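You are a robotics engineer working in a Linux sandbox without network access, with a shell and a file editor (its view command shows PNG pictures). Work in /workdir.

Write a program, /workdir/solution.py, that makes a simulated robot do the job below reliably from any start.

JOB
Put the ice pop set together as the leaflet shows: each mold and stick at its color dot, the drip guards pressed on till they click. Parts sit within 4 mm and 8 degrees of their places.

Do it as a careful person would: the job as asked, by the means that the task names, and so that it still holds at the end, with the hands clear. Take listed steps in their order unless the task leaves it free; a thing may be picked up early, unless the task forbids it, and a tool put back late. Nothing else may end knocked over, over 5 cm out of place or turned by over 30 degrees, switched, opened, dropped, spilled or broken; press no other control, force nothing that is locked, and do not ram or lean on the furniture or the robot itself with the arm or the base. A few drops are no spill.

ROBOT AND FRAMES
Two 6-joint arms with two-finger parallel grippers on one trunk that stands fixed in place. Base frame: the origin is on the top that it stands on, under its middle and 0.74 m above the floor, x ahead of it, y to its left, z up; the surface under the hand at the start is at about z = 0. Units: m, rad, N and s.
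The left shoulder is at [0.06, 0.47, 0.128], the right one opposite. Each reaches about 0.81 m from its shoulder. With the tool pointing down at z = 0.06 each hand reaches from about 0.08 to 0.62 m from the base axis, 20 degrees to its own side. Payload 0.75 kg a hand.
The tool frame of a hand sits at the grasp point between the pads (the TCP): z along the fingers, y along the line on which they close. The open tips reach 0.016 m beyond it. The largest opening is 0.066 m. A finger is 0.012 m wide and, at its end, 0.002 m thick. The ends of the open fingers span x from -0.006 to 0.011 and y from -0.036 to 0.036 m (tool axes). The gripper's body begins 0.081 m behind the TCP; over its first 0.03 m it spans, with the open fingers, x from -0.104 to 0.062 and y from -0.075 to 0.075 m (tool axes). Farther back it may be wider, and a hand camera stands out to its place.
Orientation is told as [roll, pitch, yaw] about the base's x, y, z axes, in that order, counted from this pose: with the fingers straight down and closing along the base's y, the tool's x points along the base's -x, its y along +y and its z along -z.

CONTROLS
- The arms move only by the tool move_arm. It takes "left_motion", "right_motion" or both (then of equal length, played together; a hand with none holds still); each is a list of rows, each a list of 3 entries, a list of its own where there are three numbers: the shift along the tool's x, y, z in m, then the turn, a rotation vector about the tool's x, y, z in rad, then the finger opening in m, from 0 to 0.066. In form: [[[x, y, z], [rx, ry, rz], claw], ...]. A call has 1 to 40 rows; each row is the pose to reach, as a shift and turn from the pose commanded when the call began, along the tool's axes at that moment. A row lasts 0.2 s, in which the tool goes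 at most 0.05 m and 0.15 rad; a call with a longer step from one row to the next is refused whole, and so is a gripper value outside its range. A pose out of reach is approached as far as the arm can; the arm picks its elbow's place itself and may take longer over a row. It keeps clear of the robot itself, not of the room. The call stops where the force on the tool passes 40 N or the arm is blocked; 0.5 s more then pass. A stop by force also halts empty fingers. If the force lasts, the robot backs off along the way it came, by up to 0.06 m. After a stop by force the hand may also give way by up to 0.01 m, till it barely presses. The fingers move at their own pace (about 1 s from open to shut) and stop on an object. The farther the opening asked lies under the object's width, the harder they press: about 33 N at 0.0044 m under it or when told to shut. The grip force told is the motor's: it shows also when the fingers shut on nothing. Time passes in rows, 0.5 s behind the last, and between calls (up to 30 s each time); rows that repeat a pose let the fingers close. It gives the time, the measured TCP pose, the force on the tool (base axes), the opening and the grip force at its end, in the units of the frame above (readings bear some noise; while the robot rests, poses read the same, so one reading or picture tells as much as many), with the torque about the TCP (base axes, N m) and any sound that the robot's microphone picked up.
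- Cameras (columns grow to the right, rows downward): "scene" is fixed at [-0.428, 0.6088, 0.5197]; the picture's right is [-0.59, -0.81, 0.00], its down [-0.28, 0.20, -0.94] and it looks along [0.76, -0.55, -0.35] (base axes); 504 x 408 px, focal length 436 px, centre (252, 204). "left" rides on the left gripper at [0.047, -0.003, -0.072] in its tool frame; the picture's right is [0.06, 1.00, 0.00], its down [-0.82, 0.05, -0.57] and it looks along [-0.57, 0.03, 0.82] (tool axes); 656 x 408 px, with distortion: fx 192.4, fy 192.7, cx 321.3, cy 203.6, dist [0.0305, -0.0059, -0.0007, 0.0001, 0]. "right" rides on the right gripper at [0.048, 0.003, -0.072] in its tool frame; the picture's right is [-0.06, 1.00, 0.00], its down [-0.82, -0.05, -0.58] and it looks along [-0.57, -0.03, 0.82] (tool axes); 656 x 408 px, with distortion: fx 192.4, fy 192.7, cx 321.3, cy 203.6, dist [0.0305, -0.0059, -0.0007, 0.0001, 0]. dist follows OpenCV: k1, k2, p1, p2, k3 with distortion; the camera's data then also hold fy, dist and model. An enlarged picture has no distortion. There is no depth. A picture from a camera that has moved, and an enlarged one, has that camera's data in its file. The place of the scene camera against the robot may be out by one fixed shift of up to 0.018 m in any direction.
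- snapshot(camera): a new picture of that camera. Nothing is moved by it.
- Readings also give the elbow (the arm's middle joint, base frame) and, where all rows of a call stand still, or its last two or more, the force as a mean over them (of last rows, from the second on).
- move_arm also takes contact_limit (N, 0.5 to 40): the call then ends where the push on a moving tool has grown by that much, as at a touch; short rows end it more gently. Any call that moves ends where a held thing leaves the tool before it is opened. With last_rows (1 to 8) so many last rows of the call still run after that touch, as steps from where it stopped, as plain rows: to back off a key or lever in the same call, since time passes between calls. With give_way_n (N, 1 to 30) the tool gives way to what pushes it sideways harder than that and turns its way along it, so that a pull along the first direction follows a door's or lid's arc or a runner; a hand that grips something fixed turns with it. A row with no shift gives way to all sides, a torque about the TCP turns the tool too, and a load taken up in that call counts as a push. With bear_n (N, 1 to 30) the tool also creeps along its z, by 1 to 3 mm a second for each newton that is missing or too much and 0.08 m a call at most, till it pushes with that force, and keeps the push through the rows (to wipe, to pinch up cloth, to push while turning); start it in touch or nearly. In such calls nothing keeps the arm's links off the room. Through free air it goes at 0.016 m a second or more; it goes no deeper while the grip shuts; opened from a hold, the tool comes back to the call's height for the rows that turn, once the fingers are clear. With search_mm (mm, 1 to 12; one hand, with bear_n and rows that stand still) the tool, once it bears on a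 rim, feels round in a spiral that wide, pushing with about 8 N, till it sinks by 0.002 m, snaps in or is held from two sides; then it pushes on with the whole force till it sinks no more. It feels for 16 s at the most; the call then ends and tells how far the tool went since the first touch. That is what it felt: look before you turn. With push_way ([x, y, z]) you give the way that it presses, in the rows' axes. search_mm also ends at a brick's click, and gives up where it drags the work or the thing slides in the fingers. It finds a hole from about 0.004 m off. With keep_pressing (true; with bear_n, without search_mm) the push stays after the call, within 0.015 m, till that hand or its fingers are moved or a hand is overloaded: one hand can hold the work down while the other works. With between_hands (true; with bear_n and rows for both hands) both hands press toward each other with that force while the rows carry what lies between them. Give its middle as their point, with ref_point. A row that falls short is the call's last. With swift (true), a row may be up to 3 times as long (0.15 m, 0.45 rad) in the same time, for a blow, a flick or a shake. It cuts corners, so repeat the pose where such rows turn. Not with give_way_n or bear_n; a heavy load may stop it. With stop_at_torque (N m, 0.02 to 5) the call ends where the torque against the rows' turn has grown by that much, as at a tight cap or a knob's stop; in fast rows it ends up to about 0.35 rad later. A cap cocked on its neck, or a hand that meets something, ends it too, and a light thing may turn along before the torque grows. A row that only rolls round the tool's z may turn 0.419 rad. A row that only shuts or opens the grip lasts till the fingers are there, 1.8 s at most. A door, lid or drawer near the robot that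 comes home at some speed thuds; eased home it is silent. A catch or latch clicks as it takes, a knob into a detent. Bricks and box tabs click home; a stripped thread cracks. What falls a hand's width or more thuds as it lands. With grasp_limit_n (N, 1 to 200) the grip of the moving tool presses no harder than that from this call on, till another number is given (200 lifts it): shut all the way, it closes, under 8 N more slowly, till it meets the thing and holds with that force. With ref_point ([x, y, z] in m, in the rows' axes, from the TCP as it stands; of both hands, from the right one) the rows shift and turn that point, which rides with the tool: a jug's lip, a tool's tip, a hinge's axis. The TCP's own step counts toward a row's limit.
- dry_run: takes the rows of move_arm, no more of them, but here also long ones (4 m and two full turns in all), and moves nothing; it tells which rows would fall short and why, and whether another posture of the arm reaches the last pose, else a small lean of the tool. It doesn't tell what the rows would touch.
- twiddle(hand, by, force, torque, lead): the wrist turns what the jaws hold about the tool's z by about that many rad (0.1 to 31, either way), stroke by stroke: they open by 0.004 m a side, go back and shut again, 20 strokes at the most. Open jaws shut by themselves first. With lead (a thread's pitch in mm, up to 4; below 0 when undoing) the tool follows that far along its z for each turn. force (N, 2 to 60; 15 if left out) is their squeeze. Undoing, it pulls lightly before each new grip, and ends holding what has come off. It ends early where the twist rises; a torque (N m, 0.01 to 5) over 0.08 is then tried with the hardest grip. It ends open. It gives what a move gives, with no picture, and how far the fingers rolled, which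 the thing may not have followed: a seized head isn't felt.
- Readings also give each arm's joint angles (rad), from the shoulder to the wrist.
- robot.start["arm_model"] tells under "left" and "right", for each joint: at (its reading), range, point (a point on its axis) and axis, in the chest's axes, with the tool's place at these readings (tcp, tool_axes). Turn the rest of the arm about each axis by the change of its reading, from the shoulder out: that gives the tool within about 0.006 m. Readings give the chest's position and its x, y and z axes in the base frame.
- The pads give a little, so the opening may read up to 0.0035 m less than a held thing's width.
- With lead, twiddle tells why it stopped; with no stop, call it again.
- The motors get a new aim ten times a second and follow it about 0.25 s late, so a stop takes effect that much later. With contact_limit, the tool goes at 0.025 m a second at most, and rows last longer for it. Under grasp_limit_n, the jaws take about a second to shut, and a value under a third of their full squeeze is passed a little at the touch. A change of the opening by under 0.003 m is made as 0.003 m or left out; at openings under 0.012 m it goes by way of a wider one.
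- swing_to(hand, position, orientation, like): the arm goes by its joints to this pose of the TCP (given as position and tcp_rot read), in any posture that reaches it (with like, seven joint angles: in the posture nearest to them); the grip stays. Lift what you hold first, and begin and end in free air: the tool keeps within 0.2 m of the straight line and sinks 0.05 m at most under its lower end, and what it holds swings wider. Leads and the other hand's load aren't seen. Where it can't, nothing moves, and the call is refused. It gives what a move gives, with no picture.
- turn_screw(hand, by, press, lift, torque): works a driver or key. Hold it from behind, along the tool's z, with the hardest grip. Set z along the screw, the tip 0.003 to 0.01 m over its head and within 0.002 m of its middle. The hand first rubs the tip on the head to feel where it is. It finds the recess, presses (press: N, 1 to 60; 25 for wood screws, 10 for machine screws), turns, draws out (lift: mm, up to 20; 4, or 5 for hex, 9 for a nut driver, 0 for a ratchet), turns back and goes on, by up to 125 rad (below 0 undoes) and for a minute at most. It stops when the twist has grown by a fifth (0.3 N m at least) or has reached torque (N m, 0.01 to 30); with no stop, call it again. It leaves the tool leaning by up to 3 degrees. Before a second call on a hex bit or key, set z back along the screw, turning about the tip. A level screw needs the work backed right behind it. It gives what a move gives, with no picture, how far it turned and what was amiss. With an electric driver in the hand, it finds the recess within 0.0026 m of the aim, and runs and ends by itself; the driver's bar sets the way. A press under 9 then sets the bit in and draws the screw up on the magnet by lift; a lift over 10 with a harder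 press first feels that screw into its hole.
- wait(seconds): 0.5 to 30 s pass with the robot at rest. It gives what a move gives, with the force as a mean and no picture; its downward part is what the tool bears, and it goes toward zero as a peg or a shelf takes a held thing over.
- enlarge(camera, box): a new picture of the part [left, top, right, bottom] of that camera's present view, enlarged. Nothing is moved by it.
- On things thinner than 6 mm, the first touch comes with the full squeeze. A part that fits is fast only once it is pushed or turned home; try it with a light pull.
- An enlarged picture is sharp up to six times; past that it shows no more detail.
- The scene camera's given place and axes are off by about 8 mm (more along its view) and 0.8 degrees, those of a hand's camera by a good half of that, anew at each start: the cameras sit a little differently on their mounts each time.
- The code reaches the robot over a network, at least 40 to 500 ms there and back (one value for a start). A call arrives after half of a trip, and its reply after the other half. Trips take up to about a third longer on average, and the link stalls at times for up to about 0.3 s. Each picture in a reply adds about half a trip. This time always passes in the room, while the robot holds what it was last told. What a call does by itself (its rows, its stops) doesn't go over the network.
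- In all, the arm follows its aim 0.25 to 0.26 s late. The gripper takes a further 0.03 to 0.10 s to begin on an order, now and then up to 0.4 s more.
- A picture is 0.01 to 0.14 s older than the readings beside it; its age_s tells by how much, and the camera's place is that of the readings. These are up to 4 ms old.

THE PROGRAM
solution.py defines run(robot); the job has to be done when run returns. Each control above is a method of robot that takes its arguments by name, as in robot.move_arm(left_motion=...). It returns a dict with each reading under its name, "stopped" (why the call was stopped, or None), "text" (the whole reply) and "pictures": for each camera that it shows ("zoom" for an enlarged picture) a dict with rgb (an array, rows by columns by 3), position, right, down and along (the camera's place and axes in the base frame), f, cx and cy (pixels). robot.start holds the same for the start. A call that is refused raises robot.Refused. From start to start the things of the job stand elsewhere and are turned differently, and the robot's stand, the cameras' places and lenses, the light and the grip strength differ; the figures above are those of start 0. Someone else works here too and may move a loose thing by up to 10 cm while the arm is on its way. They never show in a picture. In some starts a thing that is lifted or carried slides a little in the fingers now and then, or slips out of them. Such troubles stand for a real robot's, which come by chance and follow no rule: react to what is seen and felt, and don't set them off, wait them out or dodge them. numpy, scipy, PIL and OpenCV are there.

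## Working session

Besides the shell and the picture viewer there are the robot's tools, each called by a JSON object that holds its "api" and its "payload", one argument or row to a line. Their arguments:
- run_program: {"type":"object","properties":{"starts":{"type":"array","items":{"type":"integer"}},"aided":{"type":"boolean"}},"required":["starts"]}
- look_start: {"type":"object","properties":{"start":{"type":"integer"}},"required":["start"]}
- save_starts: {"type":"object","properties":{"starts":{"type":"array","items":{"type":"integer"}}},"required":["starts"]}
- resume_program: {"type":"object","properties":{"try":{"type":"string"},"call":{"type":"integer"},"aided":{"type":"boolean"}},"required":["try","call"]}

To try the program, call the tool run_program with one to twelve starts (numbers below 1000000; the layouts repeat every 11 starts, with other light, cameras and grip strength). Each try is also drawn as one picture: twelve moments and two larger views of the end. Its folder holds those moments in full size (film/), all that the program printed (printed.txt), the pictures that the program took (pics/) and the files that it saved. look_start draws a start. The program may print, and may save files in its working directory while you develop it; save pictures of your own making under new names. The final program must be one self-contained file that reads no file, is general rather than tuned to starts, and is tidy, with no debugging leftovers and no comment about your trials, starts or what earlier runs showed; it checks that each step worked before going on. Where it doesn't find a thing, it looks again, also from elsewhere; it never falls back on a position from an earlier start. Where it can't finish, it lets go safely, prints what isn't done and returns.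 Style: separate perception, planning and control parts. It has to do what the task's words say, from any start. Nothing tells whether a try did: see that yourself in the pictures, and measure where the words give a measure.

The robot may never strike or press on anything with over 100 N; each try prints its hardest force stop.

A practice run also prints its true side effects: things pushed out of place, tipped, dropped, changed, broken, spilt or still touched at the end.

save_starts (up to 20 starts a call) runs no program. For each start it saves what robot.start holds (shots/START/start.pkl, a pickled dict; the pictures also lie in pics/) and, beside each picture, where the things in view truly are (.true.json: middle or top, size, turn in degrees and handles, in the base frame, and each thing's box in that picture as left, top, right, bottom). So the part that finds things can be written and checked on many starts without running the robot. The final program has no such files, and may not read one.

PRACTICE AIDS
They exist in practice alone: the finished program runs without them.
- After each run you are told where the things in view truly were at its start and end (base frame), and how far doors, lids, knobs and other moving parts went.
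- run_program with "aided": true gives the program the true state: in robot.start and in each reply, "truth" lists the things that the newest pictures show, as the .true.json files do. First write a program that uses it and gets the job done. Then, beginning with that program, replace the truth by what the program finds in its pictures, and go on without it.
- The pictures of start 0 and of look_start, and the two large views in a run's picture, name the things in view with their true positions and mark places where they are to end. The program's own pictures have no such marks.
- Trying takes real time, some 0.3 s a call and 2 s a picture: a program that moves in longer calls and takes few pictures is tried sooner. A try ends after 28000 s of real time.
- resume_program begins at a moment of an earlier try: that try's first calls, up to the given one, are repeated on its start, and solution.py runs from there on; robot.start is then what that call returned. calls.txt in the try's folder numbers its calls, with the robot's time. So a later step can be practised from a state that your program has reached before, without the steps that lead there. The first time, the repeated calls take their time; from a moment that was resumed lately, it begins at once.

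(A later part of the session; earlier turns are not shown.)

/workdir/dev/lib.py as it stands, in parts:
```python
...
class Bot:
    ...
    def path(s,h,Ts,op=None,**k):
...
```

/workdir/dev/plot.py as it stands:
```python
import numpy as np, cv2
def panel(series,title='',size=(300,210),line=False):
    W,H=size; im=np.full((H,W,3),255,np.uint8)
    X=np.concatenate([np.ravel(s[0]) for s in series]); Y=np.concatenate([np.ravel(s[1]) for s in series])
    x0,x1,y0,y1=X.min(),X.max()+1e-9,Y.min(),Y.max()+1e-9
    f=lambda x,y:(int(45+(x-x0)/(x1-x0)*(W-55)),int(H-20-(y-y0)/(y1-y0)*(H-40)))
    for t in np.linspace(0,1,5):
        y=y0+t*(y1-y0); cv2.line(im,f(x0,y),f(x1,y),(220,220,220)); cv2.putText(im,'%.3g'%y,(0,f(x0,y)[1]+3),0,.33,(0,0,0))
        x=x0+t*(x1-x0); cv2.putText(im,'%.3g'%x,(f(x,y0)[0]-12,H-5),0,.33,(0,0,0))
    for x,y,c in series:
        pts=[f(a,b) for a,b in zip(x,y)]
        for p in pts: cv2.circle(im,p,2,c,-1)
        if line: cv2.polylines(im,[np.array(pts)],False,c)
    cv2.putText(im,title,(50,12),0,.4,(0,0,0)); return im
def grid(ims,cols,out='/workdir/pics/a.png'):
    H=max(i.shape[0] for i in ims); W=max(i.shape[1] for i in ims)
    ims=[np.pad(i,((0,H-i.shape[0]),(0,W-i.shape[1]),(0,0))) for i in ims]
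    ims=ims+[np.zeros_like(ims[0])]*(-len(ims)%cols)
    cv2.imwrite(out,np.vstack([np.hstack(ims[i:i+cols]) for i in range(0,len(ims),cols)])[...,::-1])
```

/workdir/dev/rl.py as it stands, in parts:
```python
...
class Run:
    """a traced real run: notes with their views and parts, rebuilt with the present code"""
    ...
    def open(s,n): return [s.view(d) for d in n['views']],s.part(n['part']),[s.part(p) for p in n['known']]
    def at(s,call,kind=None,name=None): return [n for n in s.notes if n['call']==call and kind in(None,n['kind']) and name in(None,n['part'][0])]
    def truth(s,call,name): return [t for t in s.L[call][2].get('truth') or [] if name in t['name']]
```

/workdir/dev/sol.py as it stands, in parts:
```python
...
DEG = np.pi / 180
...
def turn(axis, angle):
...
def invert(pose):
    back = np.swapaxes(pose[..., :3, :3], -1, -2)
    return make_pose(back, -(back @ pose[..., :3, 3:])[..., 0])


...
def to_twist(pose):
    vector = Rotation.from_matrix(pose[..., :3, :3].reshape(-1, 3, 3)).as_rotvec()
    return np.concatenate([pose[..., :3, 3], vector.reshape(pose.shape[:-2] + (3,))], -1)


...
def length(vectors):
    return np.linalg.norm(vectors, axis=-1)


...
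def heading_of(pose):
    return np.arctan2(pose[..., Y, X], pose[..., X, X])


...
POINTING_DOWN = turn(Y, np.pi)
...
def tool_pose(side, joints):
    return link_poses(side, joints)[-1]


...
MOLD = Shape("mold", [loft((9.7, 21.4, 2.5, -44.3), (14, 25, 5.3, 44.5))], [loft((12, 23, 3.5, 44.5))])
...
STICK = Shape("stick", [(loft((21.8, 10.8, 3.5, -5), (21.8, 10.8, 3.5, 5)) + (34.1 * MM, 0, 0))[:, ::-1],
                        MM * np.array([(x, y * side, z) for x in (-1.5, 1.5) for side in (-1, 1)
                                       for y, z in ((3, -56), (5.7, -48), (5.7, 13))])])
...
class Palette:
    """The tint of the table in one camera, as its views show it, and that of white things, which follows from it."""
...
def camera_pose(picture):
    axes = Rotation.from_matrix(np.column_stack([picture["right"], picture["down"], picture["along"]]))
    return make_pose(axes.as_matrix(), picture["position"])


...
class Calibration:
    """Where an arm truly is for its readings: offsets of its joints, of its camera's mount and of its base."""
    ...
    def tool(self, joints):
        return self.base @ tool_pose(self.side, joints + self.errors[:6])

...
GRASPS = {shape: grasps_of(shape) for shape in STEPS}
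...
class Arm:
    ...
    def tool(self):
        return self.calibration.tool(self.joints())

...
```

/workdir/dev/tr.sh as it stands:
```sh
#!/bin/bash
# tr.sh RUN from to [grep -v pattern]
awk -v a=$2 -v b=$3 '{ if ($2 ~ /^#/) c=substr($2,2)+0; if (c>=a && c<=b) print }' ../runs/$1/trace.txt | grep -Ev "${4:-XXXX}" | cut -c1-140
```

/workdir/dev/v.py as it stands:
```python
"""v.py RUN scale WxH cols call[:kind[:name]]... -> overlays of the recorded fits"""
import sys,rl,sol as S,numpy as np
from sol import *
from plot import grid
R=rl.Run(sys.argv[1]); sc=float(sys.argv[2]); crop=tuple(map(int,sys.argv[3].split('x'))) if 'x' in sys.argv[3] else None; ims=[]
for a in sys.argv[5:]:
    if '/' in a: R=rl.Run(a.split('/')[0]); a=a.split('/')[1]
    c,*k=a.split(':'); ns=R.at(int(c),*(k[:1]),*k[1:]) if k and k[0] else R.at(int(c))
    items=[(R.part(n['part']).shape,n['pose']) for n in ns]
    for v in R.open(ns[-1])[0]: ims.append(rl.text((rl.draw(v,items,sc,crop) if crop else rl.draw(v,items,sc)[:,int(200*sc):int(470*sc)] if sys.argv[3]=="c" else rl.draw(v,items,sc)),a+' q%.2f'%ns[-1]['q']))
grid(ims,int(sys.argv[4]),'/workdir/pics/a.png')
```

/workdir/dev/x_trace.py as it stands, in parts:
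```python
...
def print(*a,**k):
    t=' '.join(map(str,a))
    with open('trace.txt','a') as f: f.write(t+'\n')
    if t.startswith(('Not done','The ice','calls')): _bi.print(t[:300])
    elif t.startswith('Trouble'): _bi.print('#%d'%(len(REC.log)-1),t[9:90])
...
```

```bash
cd /workdir/dev; python v.py 025_start17 0.8 full 3 515:refit 520:refit 527:refit 556:refit 592:refit 025_start10/551:refit:stand
```

```text
(no output)
```

View /workdir/pics/a.png

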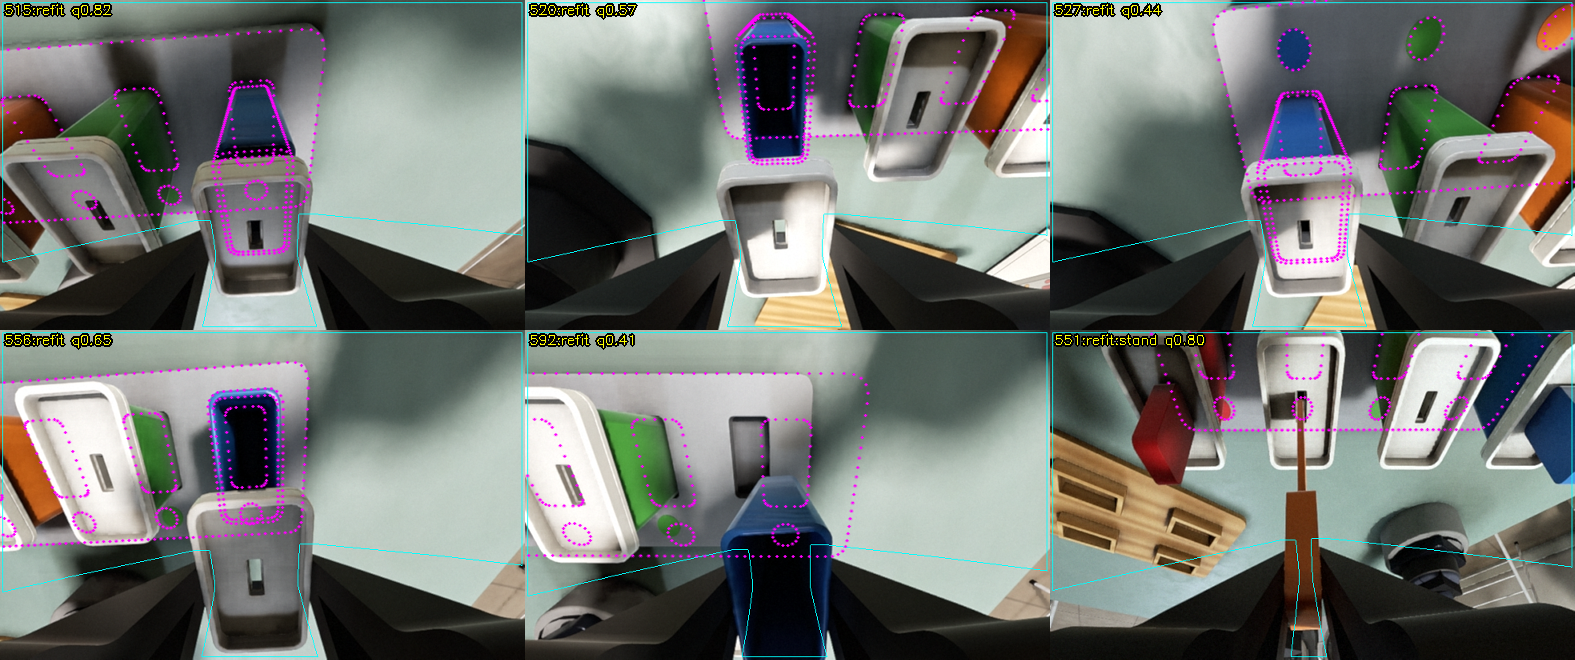

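```bash
cd /workdir/dev; cat > t93.py <<'E'
import sys,glob,os,rl,sol as S,numpy as np,pickle
from sol import *
np.set_printoptions(suppress=True,linewidth=200)
for d in sorted(glob.glob('/workdir/runs/02[35]_start*')):
    R=rl.Run(os.path.basename(d)); L=R.L; rows=[]
    for n in R.notes:
        if n['kind']=='refit' and n['part'][0]=='stand':
            ts=R.truth(n['call'],'stand')
            if not ts: continue
            t=ts[0]; p=n['pose']; e=(p[:3,3]-t['centre'])*1e3; y=(np.degrees(heading_of(p))-t['yaw']+90)%180-90
            rows.append((n['call'],*e,y,n['q'],n['views'][0]['side']=='left',*n['views'][0]['joints']))
    a=np.array(rows)
    if not len(a): continue
    dev=a[:,1:5]-np.median(a[:,1:5],0); big=np.hypot(dev[:,0],dev[:,1])>1.9
    print(R.run,len(a),'rms',np.sqrt((dev[~big]**2).mean(0)).round(2),'big',[(int(r[0]),round(float(np.hypot(*v[:2])),1),round(float(r[5]),2)) for r,v in zip(a[big],dev[big])][:7])
    if R.run=='025_start17':
        for r,v in zip(a,dev):
            if 495<r[0]<600: print('   ',int(r[0]),v.round(1),round(r[5],2),r[7:].round(2))
E
python t93.py
```

```text
023_start10 18 rms [0.25 0.38 0.26 0.09] big []
023_start11 22 rms [0.22 0.36 0.42 0.08] big []
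023_start12 16 rms [0.14 0.19 0.17 0.06] big []
023_start13 22 rms [0.33 0.54 0.35 0.16] big []
023_start14 21 rms [0.28 0.35 0.31 0.11] big []
023_start15 19 rms [0.17 0.34 0.22 0.04] big [(215, 3.3, 0.75)]
023_start16 20 rms [0.27 0.39 0.29 0.33] big []
023_start18 3 rms [0.01 0.21 0.03 0.14] big []
023_start6 8 rms [0.52 0.17 0.21 0.07] big []
023_start7 3 rms [0.53 0.44 0.28 0.43] big []
023_start8 36 rms [0.3  0.43 0.23 0.38] big []
023_start9 14 rms [0.65 0.37 0.2  0.06] big []
025_start0 43 rms [0.12 0.25 0.19 0.06] big []
025_start10 51 rms [0.32 0.36 0.28 0.16] big [(182, 6.1, 0.57), (189, 6.3, 0.65), (551, 2.4, 0.8), (571, 2.5, 0.51)]
025_start12 45 rms [0.21 0.35 0.26 0.41] big []
025_start13 52 rms [0.46 0.39 0.42 0.12] big [(587, 2.3, 0.53), (587, 2.3, 0.53)]
025_start14 70 rms [0.36 0.39 0.3  0.2 ] big [(588, 4.5, 0.25), (737, 39.2, 0.38), (940, 4.3, 0.78), (945, 4.7, 0.82)]
025_start15 45 rms [0.3  0.33 0.31 0.09] big []
025_start17 60 rms [0.42 0.33 0.24 0.14] big [(520, 2.2, 0.87), (527, 3.0, 0.64), (556, 7.2, 0.74), (562, 5.4, 0.68), (592, 3.8, 0.41)]
    496 [-0.3 -0.2 -0.5 -0.1] 0.92 [ 1.49 -0.3   2.1   0.29  1.21 -1.29]
    503 [ 0.2  0.2 -0.3 -0. ] 0.89 [ 1.39 -0.28  2.23  0.31  1.11 -1.43]
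    508 [-0.   0.3 -0.6 -0.1] 0.87 [ 1.4  -0.29  2.23  0.31  1.11 -1.41]
    515 [ 0.   0.6 -0.7 -0. ] 0.84 [ 1.4  -0.27  2.22  0.31  1.11 -1.43]
    520 [ 1.4  1.6 -0.6 -0.1] 0.87 [ 1.66 -0.21  2.02 -0.19  1.45  2.1 ]
    527 [ 2.1  2.2 -1.2  0.1] 0.64 [ 1.73 -0.11  2.06 -0.17  1.33  2.23]
    556 [ 3.2  6.4 -2.4 -0.2] 0.74 [ 1.67 -0.19  2.04  0.04  1.28 -1.04]
    562 [ 0.9  5.3 -0.2 -0.1] 0.68 [ 1.58 -0.2   2.16  0.04  1.17 -1.11]
    592 [-2.6  2.8 -0.7 -0.2] 0.41 [ 1.69 -0.23  2.13  0.04  1.22 -1.08]
025_start18 50 rms [0.35 0.37 0.58 0.06] big []
025_start19 51 rms [0.42 0.36 0.36 0.2 ] big [(435, 2.1, 0.92)]
025_start6 9 rms [0.87 0.45 0.25 0.16] big []
025_start7 47 rms [0.27 0.23 0.51 0.07] big []
025_start9 43 rms [0.19 0.25 0.24 0.09] big []
```

```bash
cd /workdir/dev; python - <<'E'
import rl,sol as S,numpy as np
from sol import *
np.set_printoptions(suppress=True,linewidth=200,precision=3)
R=rl.Run('025_start17')
for c in (496,515,520,527,542,556,562,584,592):
    n=R.at(c)[0]; v=R.open(n)[0][0]; p=R.L[c][2]['pictures']['zoom']
    j=v.joints; side=v.calibration.side
    cam=tool_pose(side,j)@R.mount[side]; cp=camera_pose(p)
    d=to_twist(invert(cam)@cp)
    r=R.L[c-1][2]
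    print(c,side,[ (t['centre'],t['yaw']) for t in R.truth(c,'stand')],'cam-vs-joints',(d[:3]*1e3).round(1),np.degrees(d[3:]).round(2),j,r.get(side+'_wrist_force'),p.get('age_s'))
print(v.calibration.errors)
print(R.L[591][2]['text'][:600])
E
```

```text
496 right [([0.097, -0.107, 0.009], -119.0)] cam-vs-joints [ 1.7 -1.7 -1.1] [ 0.12 -0.18 -0.15] [ 1.491 -0.297  2.102  0.289  1.212 -1.293] [-0.9, 2.4, 1.3] 0.038
515 right [([0.097, -0.107, 0.009], -119.0)] cam-vs-joints [ 1.9 -1.4 -1.1] [ 0.16 -0.15 -0.08] [ 1.402 -0.27   2.219  0.311  1.109 -1.429] [2.6, 6.4, 0.0] 0.043
520 right [([0.097, -0.107, 0.009], -119.0)] cam-vs-joints [ 0.2 -0.   0.6] [-0.    0.03  0.  ] [ 1.661 -0.208  2.019 -0.186  1.453  2.101] [0.0, 0.9, -1.8] 0.025
527 right [([0.097, -0.107, 0.009], -119.0)] cam-vs-joints [0.3 0.2 0.5] [0.05 0.04 0.02] [ 1.728 -0.114  2.062 -0.174  1.334  2.229] [0.0, -0.5, 3.4] 0.038
542 right [([0.097, -0.107, 0.009], -119.0)] cam-vs-joints [ 1.6 -1.4 -1.2] [ 0.12 -0.14 -0.18] [ 1.759 -0.092  2.239  0.3    0.827 -1.101] [1.0, -1.1, -0.9] 0.016
556 right [([0.097, -0.107, 0.009], -119.0)] cam-vs-joints [ 1.7 -1.9 -0.8] [ 0.12 -0.19 -0.11] [ 1.671 -0.187  2.036  0.038  1.277 -1.042] [-0.7, -0.1, -2.1] 0.016
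562 right [([0.097, -0.107, 0.009], -119.0)] cam-vs-joints [ 1.9 -1.6 -0.9] [ 0.13 -0.15 -0.1 ] [ 1.579 -0.205  2.16   0.042  1.168 -1.113] [0.9, 0.5, 4.5] 0.035
584 right [([0.097, -0.107, 0.009], -119.0)] cam-vs-joints [0.2 0.2 0.5] [0.04 0.11 0.01] [ 1.571 -0.221  2.135  0.028  1.219  2.009] [-1.3, 1.7, -0.1] 0.023
592 right [([0.097, -0.107, 0.009], -119.0)] cam-vs-joints [ 2.  -1.7 -0.6] [ 0.12 -0.16 -0.12] [ 1.691 -0.231  2.13   0.038  1.222 -1.076] [0.2, 1.4, 1.0] 0.049
[ 0.012  0.003  0.002 -0.03   0.009  0.083  0.001 -0.003  0.001  0.012 -0.008  0.001 -0.     0.001  0.001 -0.005 -0.007  0.001]
clock: 1461.4
left_position: [0.2519, 0.3769, 0.3174]
left_tcp_rot: [0.012, -0.009, -1.531]
left_wrist_force: [-0.1, -0.2, -0.3]
left_torque: [0.02, 0.02, -0.01]
left_opening: 0.0655
left_grasp_force: 0.1
left_joint angles: [0.449, -0.443, 0.0, 1.7, 0.002, 1.871, -1.082]
left_elbow: [-0.0068, 0.5031, 0.4249]
right_position: [0.0196, -0.1953, 0.1373]
right_tcp_rot: [-0.002, -0.042, 2.754]
right_wrist_force: [0.2, 1.4, 1.0]
right_torque: [-0.16, -0.07, 0.01]
right_opening: 0.0255
right_grasp_force: 33.0
right_joint angles: [1.691, -0.23, 0.0, 2.129, 0.037, 1.222, -1.077]
right_elbow: [0.0611, -0
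```

```bash
cd /workdir/dev; python - <<'E'
import rl,sol as S,numpy as np
from sol import *
np.set_printoptions(suppress=True,linewidth=200,precision=2)
R=rl.Run('025_start17')
for n in R.notes:
    if n['kind'] in('hand','refit') and 480<n['call']<740 and n['part'][0]!='stand':
        ts=R.truth(n['call'],n['part'][0])
        if not ts: continue
        p=n['pose']; t=min(ts,key=lambda t:length(p[:3,3]-t['centre']))
        print(n['call'],n['kind'],n['part'][0],n['views'][0]['side'][0],'q%.2f'%n['q'],'at',np.round(np.array(t['centre'])*1e3),'err',((p[:3,3]-t['centre'])*1e3).round(1),'yaw err %.1f'%((np.degrees(heading_of(p))-t['yaw']+90)%180-90),n['views'][0]['joints'])
E
```

```text
488 refit drip guard r q0.88 at [ 279. -259.   17.] err [-3.4 -0.2  0.5] yaw err -0.3 [ 0.77 -0.26  2.38  0.01  0.75  0.01]
496 hand drip guard r q0.88 at [  32. -179.  148.] err [-3.5 -0.4 -1. ] yaw err 0.6 [ 1.49 -0.3   2.1   0.29  1.21 -1.29]
496 refit mold r q0.88 at [  58. -193.   49.] err [-4.5 -0.2 -0.9] yaw err -0.4 [ 1.49 -0.3   2.1   0.29  1.21 -1.29]
503 hand drip guard r q0.90 at [  58. -193.  106.] err [-3.4 -0.3 -0.2] yaw err 0.5 [ 1.39 -0.28  2.23  0.31  1.11 -1.43]
503 refit mold r q0.84 at [  58. -193.   49.] err [-7.6  0.8 -0.5] yaw err -0.4 [ 1.39 -0.28  2.23  0.31  1.11 -1.43]
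508 hand drip guard r q0.90 at [  54. -192.  109.] err [-3.8 -0.6 -0.6] yaw err 0.4 [ 1.4  -0.29  2.23  0.31  1.11 -1.41]
508 refit mold r q0.80 at [  58. -193.   49.] err [-6.9  2.8 -0.4] yaw err -0.2 [ 1.4  -0.29  2.23  0.31  1.11 -1.41]
515 hand drip guard r q0.90 at [  55. -189.  107.] err [-4.  -1.1 -0.5] yaw err 0.1 [ 1.4  -0.27  2.22  0.31  1.11 -1.43]
515 refit mold r q0.82 at [  58. -193.   49.] err [-7.3  2.4 -0.7] yaw err 0.3 [ 1.4  -0.27  2.22  0.31  1.11 -1.43]
520 hand drip guard r q0.85 at [  80. -204.  146.] err [-3.3 -0.2  0. ] yaw err -0.5 [ 1.66 -0.21  2.02 -0.19  1.45  2.1 ]
520 refit mold r q0.57 at [  58. -192.   49.] err [-4.   0.6 -1.2] yaw err -0.9 [ 1.66 -0.21  2.02 -0.19  1.45  2.1 ]
527 hand drip guard r q0.89 at [  58. -191.  106.] err [-4.1 -0.6 -0.6] yaw err 0.4 [ 1.73 -0.11  2.06 -0.17  1.33  2.23]
527 refit mold r q0.44 at [  58. -192.   49.] err [-1.  -0.6 -0.6] yaw err -1.2 [ 1.73 -0.11  2.06 -0.17  1.33  2.23]
531 hand drip guard r q0.85 at [ -77. -144.   52.] err [-3.7 -1.  -0.4] yaw err 0.2 [ 1.86 -0.    2.13  0.28  0.83 -0.99]
537 hand drip guard r q0.88 at [ -52. -159.   13.] err [-3.2 -1.1 -0.5] yaw err 0.0 [ 1.79  0.02  2.27  0.34  0.68 -1.13]
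539 hand drip guard r q0.87 at [ -52. -158.   10.] err [-3.2 -1.4 -0.9] yaw err 0.0 [ 1.79  0.03  2.27  0.35  0.68 -1.14]
542 refit drip guard r q0.87 at [ -51. -158.    9.] err [-4.2 -1.8 -0.7] yaw err 0.0 [ 1.76 -0.09  2.24  0.3   0.83 -1.1 ]
548 refit drip guard r q0.93 at [ -51. -158.    9.] err [-4.1 -1.7 -0.6] yaw err 0.1 [ 1.92  0.05  2.07  0.04  1.01 -0.78]
556 hand drip guard r q0.94 at [  31. -179.  138.] err [-3.9 -0.6 -0.7] yaw err -0.4 [ 1.67 -0.19  2.04  0.04  1.28 -1.04]
556 refit mold r q0.65 at [  58. -192.   49.] err [-4.  -1.3 -1.3] yaw err -0.5 [ 1.67 -0.19  2.04  0.04  1.28 -1.04]
562 hand drip guard r q0.93 at [  57. -192.  108.] err [-3.4 -1.1 -0.6] yaw err 0.2 [ 1.58 -0.2   2.16  0.04  1.17 -1.11]
562 refit mold r q0.25 at [  58. -192.   49.] err [-11.5  -9.3  -0.5] yaw err -1.1 [ 1.58 -0.2   2.16  0.04  1.17 -1.11]
566 hand drip guard r q0.93 at [ -92. -130.   45.] err [-3.8 -1.2 -0.5] yaw err 0.2 [ 1.99  0.18  1.93  0.03  1.02 -2.27]
573 hand drip guard r q0.94 at [ -76. -103.   13.] err [-4.3 -1.4 -0.6] yaw err -0.2 [ 1.93  0.28  1.89  0.04  0.94 -2.33]
575 hand drip guard r q0.94 at [ -76. -104.   10.] err [-4.1 -0.8 -0.2] yaw err 0.0 [ 1.93  0.29  1.89  0.04  0.94 -2.33]
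578 refit drip guard r q0.88 at [ -76. -104.    9.] err [-4.1 -0.9 -0.6] yaw err -0.0 [ 1.92  0.21  1.84  0.04  1.07 -2.34]
584 refit mold r q0.83 at [  58. -192.   49.] err [-3.3 -1.5 -0.8] yaw err -0.2 [ 1.57 -0.22  2.13  0.03  1.22  2.01]
592 hand mold r q0.88 at [  27. -196.   99.] err [-2.7 -1.3 -0.3] yaw err 0.0 [ 1.69 -0.23  2.13  0.04  1.22 -1.08]
634 hand mold r q0.90 at [ 205. -154.   97.] err [-3.   0.1 -0.1] yaw err 0.3 [1.13 0.01 1.93 0.04 1.18 2.62]
637 hand mold r q0.91 at [ 203. -157.   79.] err [-3.8  0.7  0.4] yaw err 0.2 [1.13 0.03 1.97 0.04 1.14 2.62]
644 hand mold r q0.90 at [ 204. -134.   46.] err [-3.7  0.3  0.6] yaw err -0.0 [1.16 0.14 1.95 0.03 1.05 2.65]
646 hand mold r q0.89 at [ 204. -134.   45.] err [-3.6  0.1  0.3] yaw err 0.0 [1.16 0.14 1.95 0.03 1.04 2.65]
649 refit mold r q0.83 at [ 204. -134.   45.] err [-3.9 -0.  -0.6] yaw err -0.0 [1.15 0.08 1.88 0.03 1.18 2.64]
652 refit mold r q0.80 at [ 204. -134.   45.] err [-4.2 -0.2  1. ] yaw err -0.1 [ 1.17  0.05  1.83  0.04  1.24 -2.05]
660 hand mold r q0.91 at [  68. -173.   98.] err [-4.3 -1.1  0.1] yaw err 0.7 [ 1.53 -0.17  2.05  0.04  1.23  0.4 ]
665 hand mold r q0.84 at [  58. -192.   67.] err [-3.8 -1.  -0.6] yaw err 0.6 [ 1.58 -0.19  2.19  0.02  1.11  0.45]
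668 hand mold r q0.90 at [  58. -191.   50.] err [-3.8 -1.4 -0. ] yaw err 0.9 [ 1.58 -0.16  2.23  0.02  1.05  0.45]
671 refit mold r q0.84 at [  59. -191.   49.] err [-4.  -0.7 -0. ] yaw err 0.4 [ 1.58 -0.23  2.13  0.02  1.21  0.45]
673 refit drip guard r q0.86 at [ -76. -104.    9.] err [-4.2 -1.3 -0.4] yaw err -0.0 [ 1.93  0.19  1.83  0.03  1.09 -2.33]
681 hand drip guard r q0.92 at [  33. -176.  139.] err [-3.3 -1.4 -0.5] yaw err 0.3 [ 1.66 -0.19  2.01  0.04  1.31 -1.04]
681 refit mold r q0.92 at [  59. -191.   49.] err [-3.7 -0.9 -0.1] yaw err 0.4 [ 1.66 -0.19  2.01  0.04  1.31 -1.04]
688 hand drip guard r q0.91 at [  59. -191.  106.] err [-3.2 -1.3 -0.9] yaw err 0.2 [ 1.58 -0.21  2.14  0.04  1.19 -1.13]
688 refit mold r q0.77 at [  59. -191.   49.] err [-4.5 -2.5 -0.5] yaw err 0.1 [ 1.58 -0.21  2.14  0.04  1.19 -1.13]
693 hand drip guard r q0.91 at [  58. -193.  109.] err [-3.8 -0.5 -0.5] yaw err 0.2 [ 1.58 -0.22  2.14  0.04  1.2  -1.12]
693 refit mold r q0.77 at [  59. -191.   49.] err [-4.4 -1.6 -0.5] yaw err 0.5 [ 1.58 -0.22  2.14  0.04  1.2  -1.12]
696 hand drip guard r q0.92 at [  58. -191.   97.] err [-3.5 -1.1 -0.1] yaw err 0.5 [ 1.59 -0.2   2.16  0.03  1.15 -1.12]
699 refit drip guard r q0.86 at [  58. -191.   97.] err [-3.6 -1.  -0.2] yaw err 0.4 [ 1.59 -0.26  2.06  0.03  1.31 -1.11]
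701 refit drip guard r q0.91 at [  58. -191.   97.] err [-3.7 -0.8 -0.2] yaw err 0.6 [ 1.56 -0.24  2.05  0.04  1.31  0.44]
718 refit stick r q0.88 at [ 440. -286.   64.] err [-1.3  1.8 -0.5] yaw err -3.2 [ 0.34 -0.13  2.07  0.3   0.72 -0.55]
726 hand stick r q0.86 at [127. -66. 191.] err [-4.6 -0.3  0.2] yaw err 0.4 [ 1.1   0.07  1.55  0.65  1.48 -1.64]
726 refit drip guard r q0.37 at [119. -82.  96.] err [ 9.  11.7 -0.1] yaw err -1.4 [ 1.1   0.07  1.55  0.65  1.48 -1.64]
```

```bash
cd /workdir/dev; python - <<'E'
import rl,numpy as np
for run in ('025_start17','025_start10','025_start14','025_start0','025_start13'):
    R=rl.Run(run); print(run,[(n['call'],'%.0e'%abs(np.linalg.det(n['part'][2])-1)) for n in R.notes if n['kind']=='refit' and n['part'][0]=='stand'][34:62:3])
E
grep -n "def levelled" -A6 ../src/*.py; grep -n "def invert" -A6 ../src/a_geometry.py; sed -n 1,84p ../src/e_scene.py
```

```text
025_start17 [(449, '9e-06'), (466, '7e-05'), (479, '6e-04'), (508, '5e-03'), (527, '4e-02'), (592, '4e-01'), (671, '0e+00'), (693, '4e-16'), (726, '3e-15')]
025_start10 [(440, '9e-07'), (465, '7e-06'), (480, '6e-05'), (511, '5e-04'), (534, '4e-03'), (571, '3e-02')]
025_start14 [(353, '7e-08'), (384, '5e-07'), (407, '4e-06'), (425, '3e-05'), (457, '3e-04'), (502, '2e-03'), (588, '2e-02'), (813, '0e+00'), (864, '1e-16'), (899, '9e-16')]
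025_start0 [(397, '4e-06'), (421, '3e-05'), (437, '2e-04')]
025_start13 [(485, '2e-07'), (509, '1e-06'), (531, '1e-05'), (554, '9e-05'), (578, '7e-04'), (587, '6e-03')]
../src/a_geometry.py:90:def levelled(pose, height):
../src/a_geometry.py-91-    return shift(pose[X, 3], pose[Y, 3], height) @ turn(Z, heading_of(pose))
../src/a_geometry.py-92-
../src/a_geometry.py-93-
../src/a_geometry.py-94-def combinations(*axes):
../src/a_geometry.py-95-    """Flat arrays that run through every combination of the given values."""
../src/a_geometry.py-96-    return [values.ravel() for values in np.meshgrid(*axes, indexing="ij")]
45:def invert(pose):
46-    back = np.swapaxes(pose[..., :3, :3], -1, -2)
47-    return make_pose(back, -(back @ pose[..., :3, 3:])[..., 0])
48-
49-
50-def place_points(pose, points):
51-    return points @ np.swapaxes(pose[..., :3, :3], -1, -2) + pose[..., None, :3, 3]
CELL = 0.005
CELLS = np.stack(np.meshgrid(np.arange(-0.5, 0.9, CELL), np.arange(-0.9, 0.9, CELL), 0.0, indexing="ij"), -1)[:, :, 0]
FARTHEST = 0.6
TALLEST = 0.27


def without_specks(mask, size):
    """The part of a mask of cells that a disc of this size can sweep."""
    disc = cv2.getStructuringElement(cv2.MORPH_ELLIPSE, (round(size / CELL) | 1,) * 2)
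    return cv2.morphologyEx(mask.astype(np.uint8), cv2.MORPH_OPEN, disc) > 0


def signed_distance(mask):
    return CELL * (ndimage.distance_transform_edt(~mask) - ndimage.distance_transform_edt(mask))


def large_patches(mask, area):
    patches, count = ndimage.label(mask)
    return [patches == index for index in 1 + np.flatnonzero(np.bincount(patches.ravel())[1:] * CELL ** 2 > area)]


def cells_under(blocks, margin):
    under = np.zeros(CELLS.shape[:2], bool)
    for block in blocks:
        near = length(CELLS[..., :2] - block.pose[:2, 3]) < length(block.half) + margin
        under[near] |= block.distance(CELLS[near] + (0, 0, block.pose[Z, 3])) < margin
    return under


def cells_shown(view, cells):
    return view.locate(cells)[2] & (length(cells - view.camera[:3, 3]) < FARTHEST)


class Ground:
    """A map of the table: how far it reaches, where it is bare, where boards lie and where something tall may stand."""

    def __init__(self, views, parts):
        labels = np.array([labels_at(view, unexplained(view, parts), CELLS) * cells_shown(view, CELLS) for view in views])
        seen, table, wood = (labels > DARK).sum(0), (labels == TABLE).sum(0), (labels == WOOD).sum(0)
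        feet = cells_under([block for block in FIXED_BLOCKS if block.pose[Z, 3] < 0.05], 0.0)
        surely = np.any([feet] + large_patches(without_specks(table > 0.6 * seen, 0.03), 0.015), 0)
        top, whole = np.zeros((2, *feet.shape), np.uint8)
        outline = cv2.convexHull(np.argwhere(surely.T).astype(np.int32))
        cv2.fillConvexPoly(top, outline, 1)
        cv2.fillConvexPoly(whole, cv2.boxPoints(cv2.minAreaRect(outline)).round().astype(np.int32), 1)
        self.inward = -signed_distance(top > 0)
        bare, wooden = (table > 0.3 * seen) & (self.inward > 0), (wood > 0.3 * seen) & (self.inward > 0)
        self.boards = [block for patch in large_patches(without_specks(wooden, 0.01), 0.012) for block in self.board(patch)]
        known = bare | wooden | cells_under([block for part in parts for block in part.blocks()] + self.boards, 0.008)
        self.bare = signed_distance(~bare | cells_under(self.boards, 0.0) | feet)
        self.tall = signed_distance(without_specks(~known & (whole > 0) & (signed_distance(feet) > 0.03), 0.035)) - 0.01
        self.open = ~without_specks(~known, 0.13) & (self.inward > 0) & ~feet
        bulky = np.any([feet] + large_patches(without_specks(~known & (self.inward > 0), 0.05), 0.03), 0)
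        self.roomy = self.open & (signed_distance(bulky) > 0.015) & (self.inward > 0.025)

    @staticmethod
    def board(patch):
        """The blocks of the board that a wooden patch of cells shows."""
        centre, size, angle = cv2.minAreaRect(CELLS[patch][:, :2].astype(np.float32))
        pose, half = shift(*centre) @ turn(Z, (angle + 90 * (size[X] > size[Y])) * DEG), np.sort(size) / 2
        holders = MOLD_HOLDERS if length(half - MOLD_BOARD_HALF) < min(0.02, length(half - STICK_BOARD_HALF)) else []
        return [Block(pose, (*half, BOARD_TOP), 0.01)] + [Block(pose @ holder, MOLD_HOLDER_HALF) for holder in holders]

    def gaps(self, points):
        """How far the points are from anything tall and from walls, which may stand a little beyond the table."""
        index = np.clip(((points[..., :2] - CELLS[0, 0, :2]) / CELL + 0.5).astype(int), 0, np.array(CELLS.shape[:2]) - 1)
        row, column = index[..., 0], index[..., 1]
        return np.minimum(self.inward[row, column] + 0.07, np.maximum(self.tall[row, column], points[..., Z] - TALLEST))


class Scene:
    """What is known of the table and of the parts on it."""

    def __init__(self):
        self.parts, self.dots, self.clicked = [], (), set()
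        self.ground, self.first_seen, self.riders = None, [], []

    @property
    def stand(self):
        return next((part for part in self.parts if part.shape is STAND), None)

    def others(self, *parts):
        return [part for part in self.parts if part not in parts]
```

```bash
cd /workdir/dev; cat > t94.py <<'E'
import sys,glob,os,rl,sol as S,numpy as np,pickle,collections
from sol import *
np.set_printoptions(suppress=True,linewidth=200)
T=collections.defaultdict(list)
for d in sorted(glob.glob('/workdir/runs/02[35]_start*')):
    R=rl.Run(os.path.basename(d))
    es=[n['pose'][:3,3]-R.truth(n['call'],'stand')[0]['centre'] for n in R.notes if n['kind']=='refit' and n['part'][0]=='stand' and R.truth(n['call'],'stand')][:30]
    if len(es)<4: continue
    off=np.median(es,0)
    for n in R.notes:
        if n['kind']!='hand': continue
        ts=R.truth(n['call'],n['part'][0]); 
        if not ts: continue
        p=n['pose']; t=min(ts,key=lambda t:length(p[:3,3]-t['centre']))
        v=n['views'][0]; cal=S.Calibration(v['side'],R.mount[v['side']],S.Palette(),v['errors']); g=invert(cal.tool(v['joints']))@p
        lean=np.degrees(np.arctan2(g[0,2],-g[2,2])); wide=abs(g[1,0])<.5
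        e=(p[:3,3]-t['centre']-off)*1e3
        T[n['part'][0][:5],'wide' if wide else 'narr',int(round(lean/12)*12)].append((length(e[:2]),abs(e[2]),abs(np.degrees(np.arccos(p[2,2]))-t['tilt']),R.run[2:].replace('_start','_'),n['call']))
for k in sorted(T):
    a=np.array([r[:3] for r in T[k]]); worst=max(T[k])
    print(k,len(a),'xy med %.1f p90 %.1f'%(np.median(a[:,0]),np.percentile(a[:,0],90)),'z p90 %.1f'%np.percentile(a[:,1],90),'tilt p90 %.1f'%np.percentile(a[:,2],90),'worst %.1f %s #%d'%(worst[0],worst[3],worst[4]))
E
python t94.py
```

```text
('drip ', 'narr', -12) 30 xy med 0.6 p90 0.9 z p90 0.9 tilt p90 0.5 worst 1.1 5_17 #520
('drip ', 'narr', 0) 213 xy med 0.6 p90 1.2 z p90 0.8 tilt p90 0.8 worst 2.0 5_18 #233
('drip ', 'narr', 12) 12 xy med 0.8 p90 1.2 z p90 0.9 tilt p90 0.8 worst 1.3 5_7 #349
('drip ', 'narr', 24) 4 xy med 0.4 p90 0.7 z p90 1.3 tilt p90 0.7 worst 0.8 5_19 #428
('drip ', 'wide', -24) 1 xy med 0.5 p90 0.5 z p90 1.8 tilt p90 0.5 worst 0.5 5_14 #623
('drip ', 'wide', -12) 1 xy med 0.8 p90 0.8 z p90 0.4 tilt p90 0.9 worst 0.8 5_14 #588
('drip ', 'wide', 0) 15 xy med 0.7 p90 1.0 z p90 1.1 tilt p90 0.8 worst 1.1 5_10 #571
('drip ', 'wide', 12) 4 xy med 0.6 p90 0.7 z p90 1.4 tilt p90 1.0 worst 0.7 5_10 #611
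('drip ', 'wide', 24) 5 xy med 0.6 p90 1.3 z p90 1.7 tilt p90 1.8 worst 1.6 3_14 #990
('drip ', 'wide', 36) 3 xy med 1.9 p90 2.1 z p90 0.3 tilt p90 0.7 worst 2.2 3_16 #318
('drip ', 'wide', 48) 3 xy med 0.4 p90 0.5 z p90 0.7 tilt p90 0.8 worst 0.5 5_14 #348
('mold', 'narr', -132) 3 xy med 2.4 p90 2.4 z p90 0.4 tilt p90 0.5 worst 2.4 5_9 #190
('mold', 'narr', -96) 28 xy med 4.4 p90 6.7 z p90 4.1 tilt p90 3.8 worst 7.0 3_9 #400
('mold', 'narr', -84) 4 xy med 6.4 p90 6.8 z p90 1.7 tilt p90 4.3 worst 6.9 3_9 #388
('mold', 'narr', -60) 4 xy med 1.1 p90 2.0 z p90 1.7 tilt p90 2.9 worst 2.1 3_8 #167
('mold', 'narr', -48) 29 xy med 1.6 p90 2.2 z p90 1.2 tilt p90 1.7 worst 2.7 3_9 #143
('mold', 'narr', -36) 6 xy med 1.0 p90 1.2 z p90 0.8 tilt p90 0.8 worst 1.2 3_16 #170
('mold', 'narr', -24) 5 xy med 1.5 p90 1.8 z p90 3.9 tilt p90 1.7 worst 1.9 3_16 #194
('mold', 'narr', -12) 44 xy med 1.0 p90 2.9 z p90 6.3 tilt p90 1.9 worst 3.5 3_15 #471
('mold', 'narr', 0) 158 xy med 0.7 p90 1.3 z p90 1.3 tilt p90 0.8 worst 2.8 5_18 #164
('mold', 'narr', 12) 65 xy med 2.4 p90 6.9 z p90 3.8 tilt p90 9.4 worst 9.0 3_8 #299
('mold', 'narr', 24) 15 xy med 1.4 p90 5.0 z p90 3.0 tilt p90 6.7 worst 7.0 3_8 #328
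('mold', 'narr', 36) 3 xy med 1.8 p90 1.8 z p90 4.0 tilt p90 0.7 worst 1.8 5_19 #301
('mold', 'narr', 48) 3 xy med 1.5 p90 1.6 z p90 0.2 tilt p90 0.5 worst 1.7 5_9 #210
('mold', 'wide', -132) 4 xy med 1.0 p90 1.1 z p90 0.6 tilt p90 0.5 worst 1.2 5_13 #195
('mold', 'wide', -96) 1 xy med 0.2 p90 0.2 z p90 0.1 tilt p90 0.7 worst 0.2 3_6 #226
('mold', 'wide', -84) 5 xy med 0.8 p90 1.0 z p90 0.4 tilt p90 0.9 worst 1.1 3_13 #269
('mold', 'wide', -72) 2 xy med 2.8 p90 3.0 z p90 0.1 tilt p90 0.5 worst 3.0 5_12 #232
('mold', 'wide', -60) 43 xy med 0.8 p90 1.9 z p90 0.9 tilt p90 0.9 worst 3.0 5_12 #225
('mold', 'wide', -48) 25 xy med 0.8 p90 3.4 z p90 4.4 tilt p90 2.6 worst 7.0 3_6 #162
('mold', 'wide', -36) 3 xy med 2.0 p90 2.0 z p90 2.9 tilt p90 0.8 worst 2.0 3_15 #215
('mold', 'wide', -24) 4 xy med 0.5 p90 0.8 z p90 0.5 tilt p90 0.9 worst 0.9 5_15 #105
('mold', 'wide', -12) 3 xy med 0.7 p90 0.8 z p90 1.0 tilt p90 0.8 worst 0.9 3_11 #128
('mold', 'wide', 0) 17 xy med 0.5 p90 1.3 z p90 1.2 tilt p90 0.9 worst 2.0 5_14 #820
('mold', 'wide', 24) 11 xy med 1.0 p90 1.3 z p90 2.6 tilt p90 2.7 worst 6.7 3_10 #247
('mold', 'wide', 36) 46 xy med 2.5 p90 10.3 z p90 1.1 tilt p90 13.7 worst 11.3 3_10 #235
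('mold', 'wide', 48) 16 xy med 1.6 p90 4.4 z p90 2.6 tilt p90 2.7 worst 4.9 5_17 #227
('mold', 'wide', 60) 15 xy med 1.1 p90 1.9 z p90 0.6 tilt p90 0.8 worst 2.5 5_18 #189
('mold', 'wide', 84) 19 xy med 0.9 p90 4.1 z p90 2.5 tilt p90 1.4 worst 6.8 5_14 #647
('mold', 'wide', 96) 12 xy med 1.4 p90 1.9 z p90 1.6 tilt p90 0.9 worst 2.2 5_10 #300
('stick', 'narr', -36) 20 xy med 4.1 p90 5.8 z p90 5.3 tilt p90 1.9 worst 6.2 3_11 #576
('stick', 'narr', -24) 143 xy med 1.1 p90 4.0 z p90 4.9 tilt p90 2.4 worst 8.0 5_14 #429
('stick', 'narr', -12) 79 xy med 0.8 p90 1.6 z p90 1.8 tilt p90 1.7 worst 3.8 5_17 #1085
('stick', 'wide', 48) 6 xy med 1.6 p90 1.8 z p90 1.6 tilt p90 1.2 worst 1.9 5_14 #527
('stick', 'wide', 60) 5 xy med 0.5 p90 0.8 z p90 0.5 tilt p90 0.9 worst 1.1 5_14 #935
```

```bash
cd /workdir/dev; python - <<'E'
from sol import *
for lean in (-30,30):
    grasp=turn(Z,np.pi/2)@turn(Y,-lean*DEG)@POINTING_DOWN; g=invert(grasp)
    print(lean,np.degrees(np.arctan2(g[0,2],-g[2,2])),'foot dir in tool',(-g[:3,2]).round(2))
for shape in (MOLD,STICK):
    w,poses,costs=GRASPS[shape][0]; g=invert(poses); l=np.degrees(np.arctan2(g[:,0,2],-g[:,2,2])).round()
    print(shape.name,{int(x):round(float(costs[l==x].min()),2) for x in np.unique(l)})
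E
sed -i 's/02\[35\]_start/025_start/' t94.py; python t94.py | grep -v drip
```

```text
-30 29.999999999999986 foot dir in tool [-0.5  -0.    0.87]
30 -30.000000000000004 foot dir in tool [ 0.5  -0.    0.87]
mold {-135: 0.95, -90: 0.75, -65: 0.75, -52: 0.75, -42: 0.75, -30: 0.75, -15: 0.75, 0: 0.0, 15: 0.0, 30: 0.0, 42: 0.75, 52: 0.75, 65: 0.75, 90: 0.75, 135: 0.75, 180: 1.11}
stick {-30: 0.0, -20: 0.0, -12: 0.0, 53: 0.25, 58: 0.25}
('mold', 'narr', -132) 3 xy med 2.4 p90 2.4 z p90 0.4 tilt p90 0.5 worst 2.4 5_9 #190
('mold', 'narr', -96) 15 xy med 3.2 p90 3.9 z p90 4.3 tilt p90 3.7 worst 4.9 5_19 #213
('mold', 'narr', -48) 3 xy med 1.1 p90 1.5 z p90 0.3 tilt p90 0.6 worst 1.6 5_17 #161
('mold', 'narr', 0) 98 xy med 0.8 p90 1.5 z p90 1.0 tilt p90 0.9 worst 2.8 5_18 #164
('mold', 'narr', 12) 19 xy med 0.5 p90 1.8 z p90 3.4 tilt p90 0.9 worst 2.2 5_18 #213
('mold', 'narr', 24) 6 xy med 0.6 p90 0.9 z p90 0.7 tilt p90 0.8 worst 0.9 5_9 #111
('mold', 'narr', 36) 3 xy med 1.8 p90 1.8 z p90 4.0 tilt p90 0.7 worst 1.8 5_19 #301
('mold', 'narr', 48) 3 xy med 1.5 p90 1.6 z p90 0.2 tilt p90 0.5 worst 1.7 5_9 #210
('mold', 'wide', -132) 4 xy med 1.0 p90 1.1 z p90 0.6 tilt p90 0.5 worst 1.2 5_13 #195
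('mold', 'wide', -72) 2 xy med 2.8 p90 3.0 z p90 0.1 tilt p90 0.5 worst 3.0 5_12 #232
('mold', 'wide', -60) 22 xy med 0.9 p90 1.6 z p90 1.0 tilt p90 1.4 worst 3.0 5_12 #225
('mold', 'wide', -48) 6 xy med 0.7 p90 1.4 z p90 1.2 tilt p90 1.2 worst 1.4 5_10 #666
('mold', 'wide', -24) 4 xy med 0.5 p90 0.8 z p90 0.5 tilt p90 0.9 worst 0.9 5_15 #105
('mold', 'wide', 0) 8 xy med 0.5 p90 1.5 z p90 1.0 tilt p90 1.0 worst 2.0 5_14 #820
('mold', 'wide', 24) 10 xy med 0.9 p90 1.3 z p90 0.9 tilt p90 1.1 worst 1.3 5_6 #182
('mold', 'wide', 36) 23 xy med 1.1 p90 10.3 z p90 0.9 tilt p90 13.8 worst 10.6 5_10 #165
('mold', 'wide', 48) 15 xy med 2.1 p90 4.4 z p90 2.5 tilt p90 2.7 worst 4.9 5_17 #227
('mold', 'wide', 60) 7 xy med 1.7 p90 2.2 z p90 0.5 tilt p90 0.8 worst 2.5 5_18 #189
('mold', 'wide', 84) 19 xy med 0.9 p90 4.1 z p90 2.5 tilt p90 1.4 worst 6.8 5_14 #647
('mold', 'wide', 96) 9 xy med 1.5 p90 2.0 z p90 1.4 tilt p90 0.9 worst 2.2 5_10 #300
('stick', 'narr', -36) 4 xy med 3.1 p90 4.4 z p90 4.5 tilt p90 1.9 worst 4.5 5_18 #367
('stick', 'narr', -24) 72 xy med 0.9 p90 2.5 z p90 1.6 tilt p90 1.0 worst 8.0 5_14 #429
('stick', 'narr', -12) 54 xy med 0.9 p90 1.8 z p90 1.7 tilt p90 1.4 worst 3.8 5_17 #1085
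('stick', 'wide', 48) 6 xy med 1.6 p90 1.8 z p90 1.6 tilt p90 1.2 worst 1.9 5_14 #527
('stick', 'wide', 60) 5 xy med 0.5 p90 0.8 z p90 0.5 tilt p90 0.9 worst 1.1 5_14 #935
```

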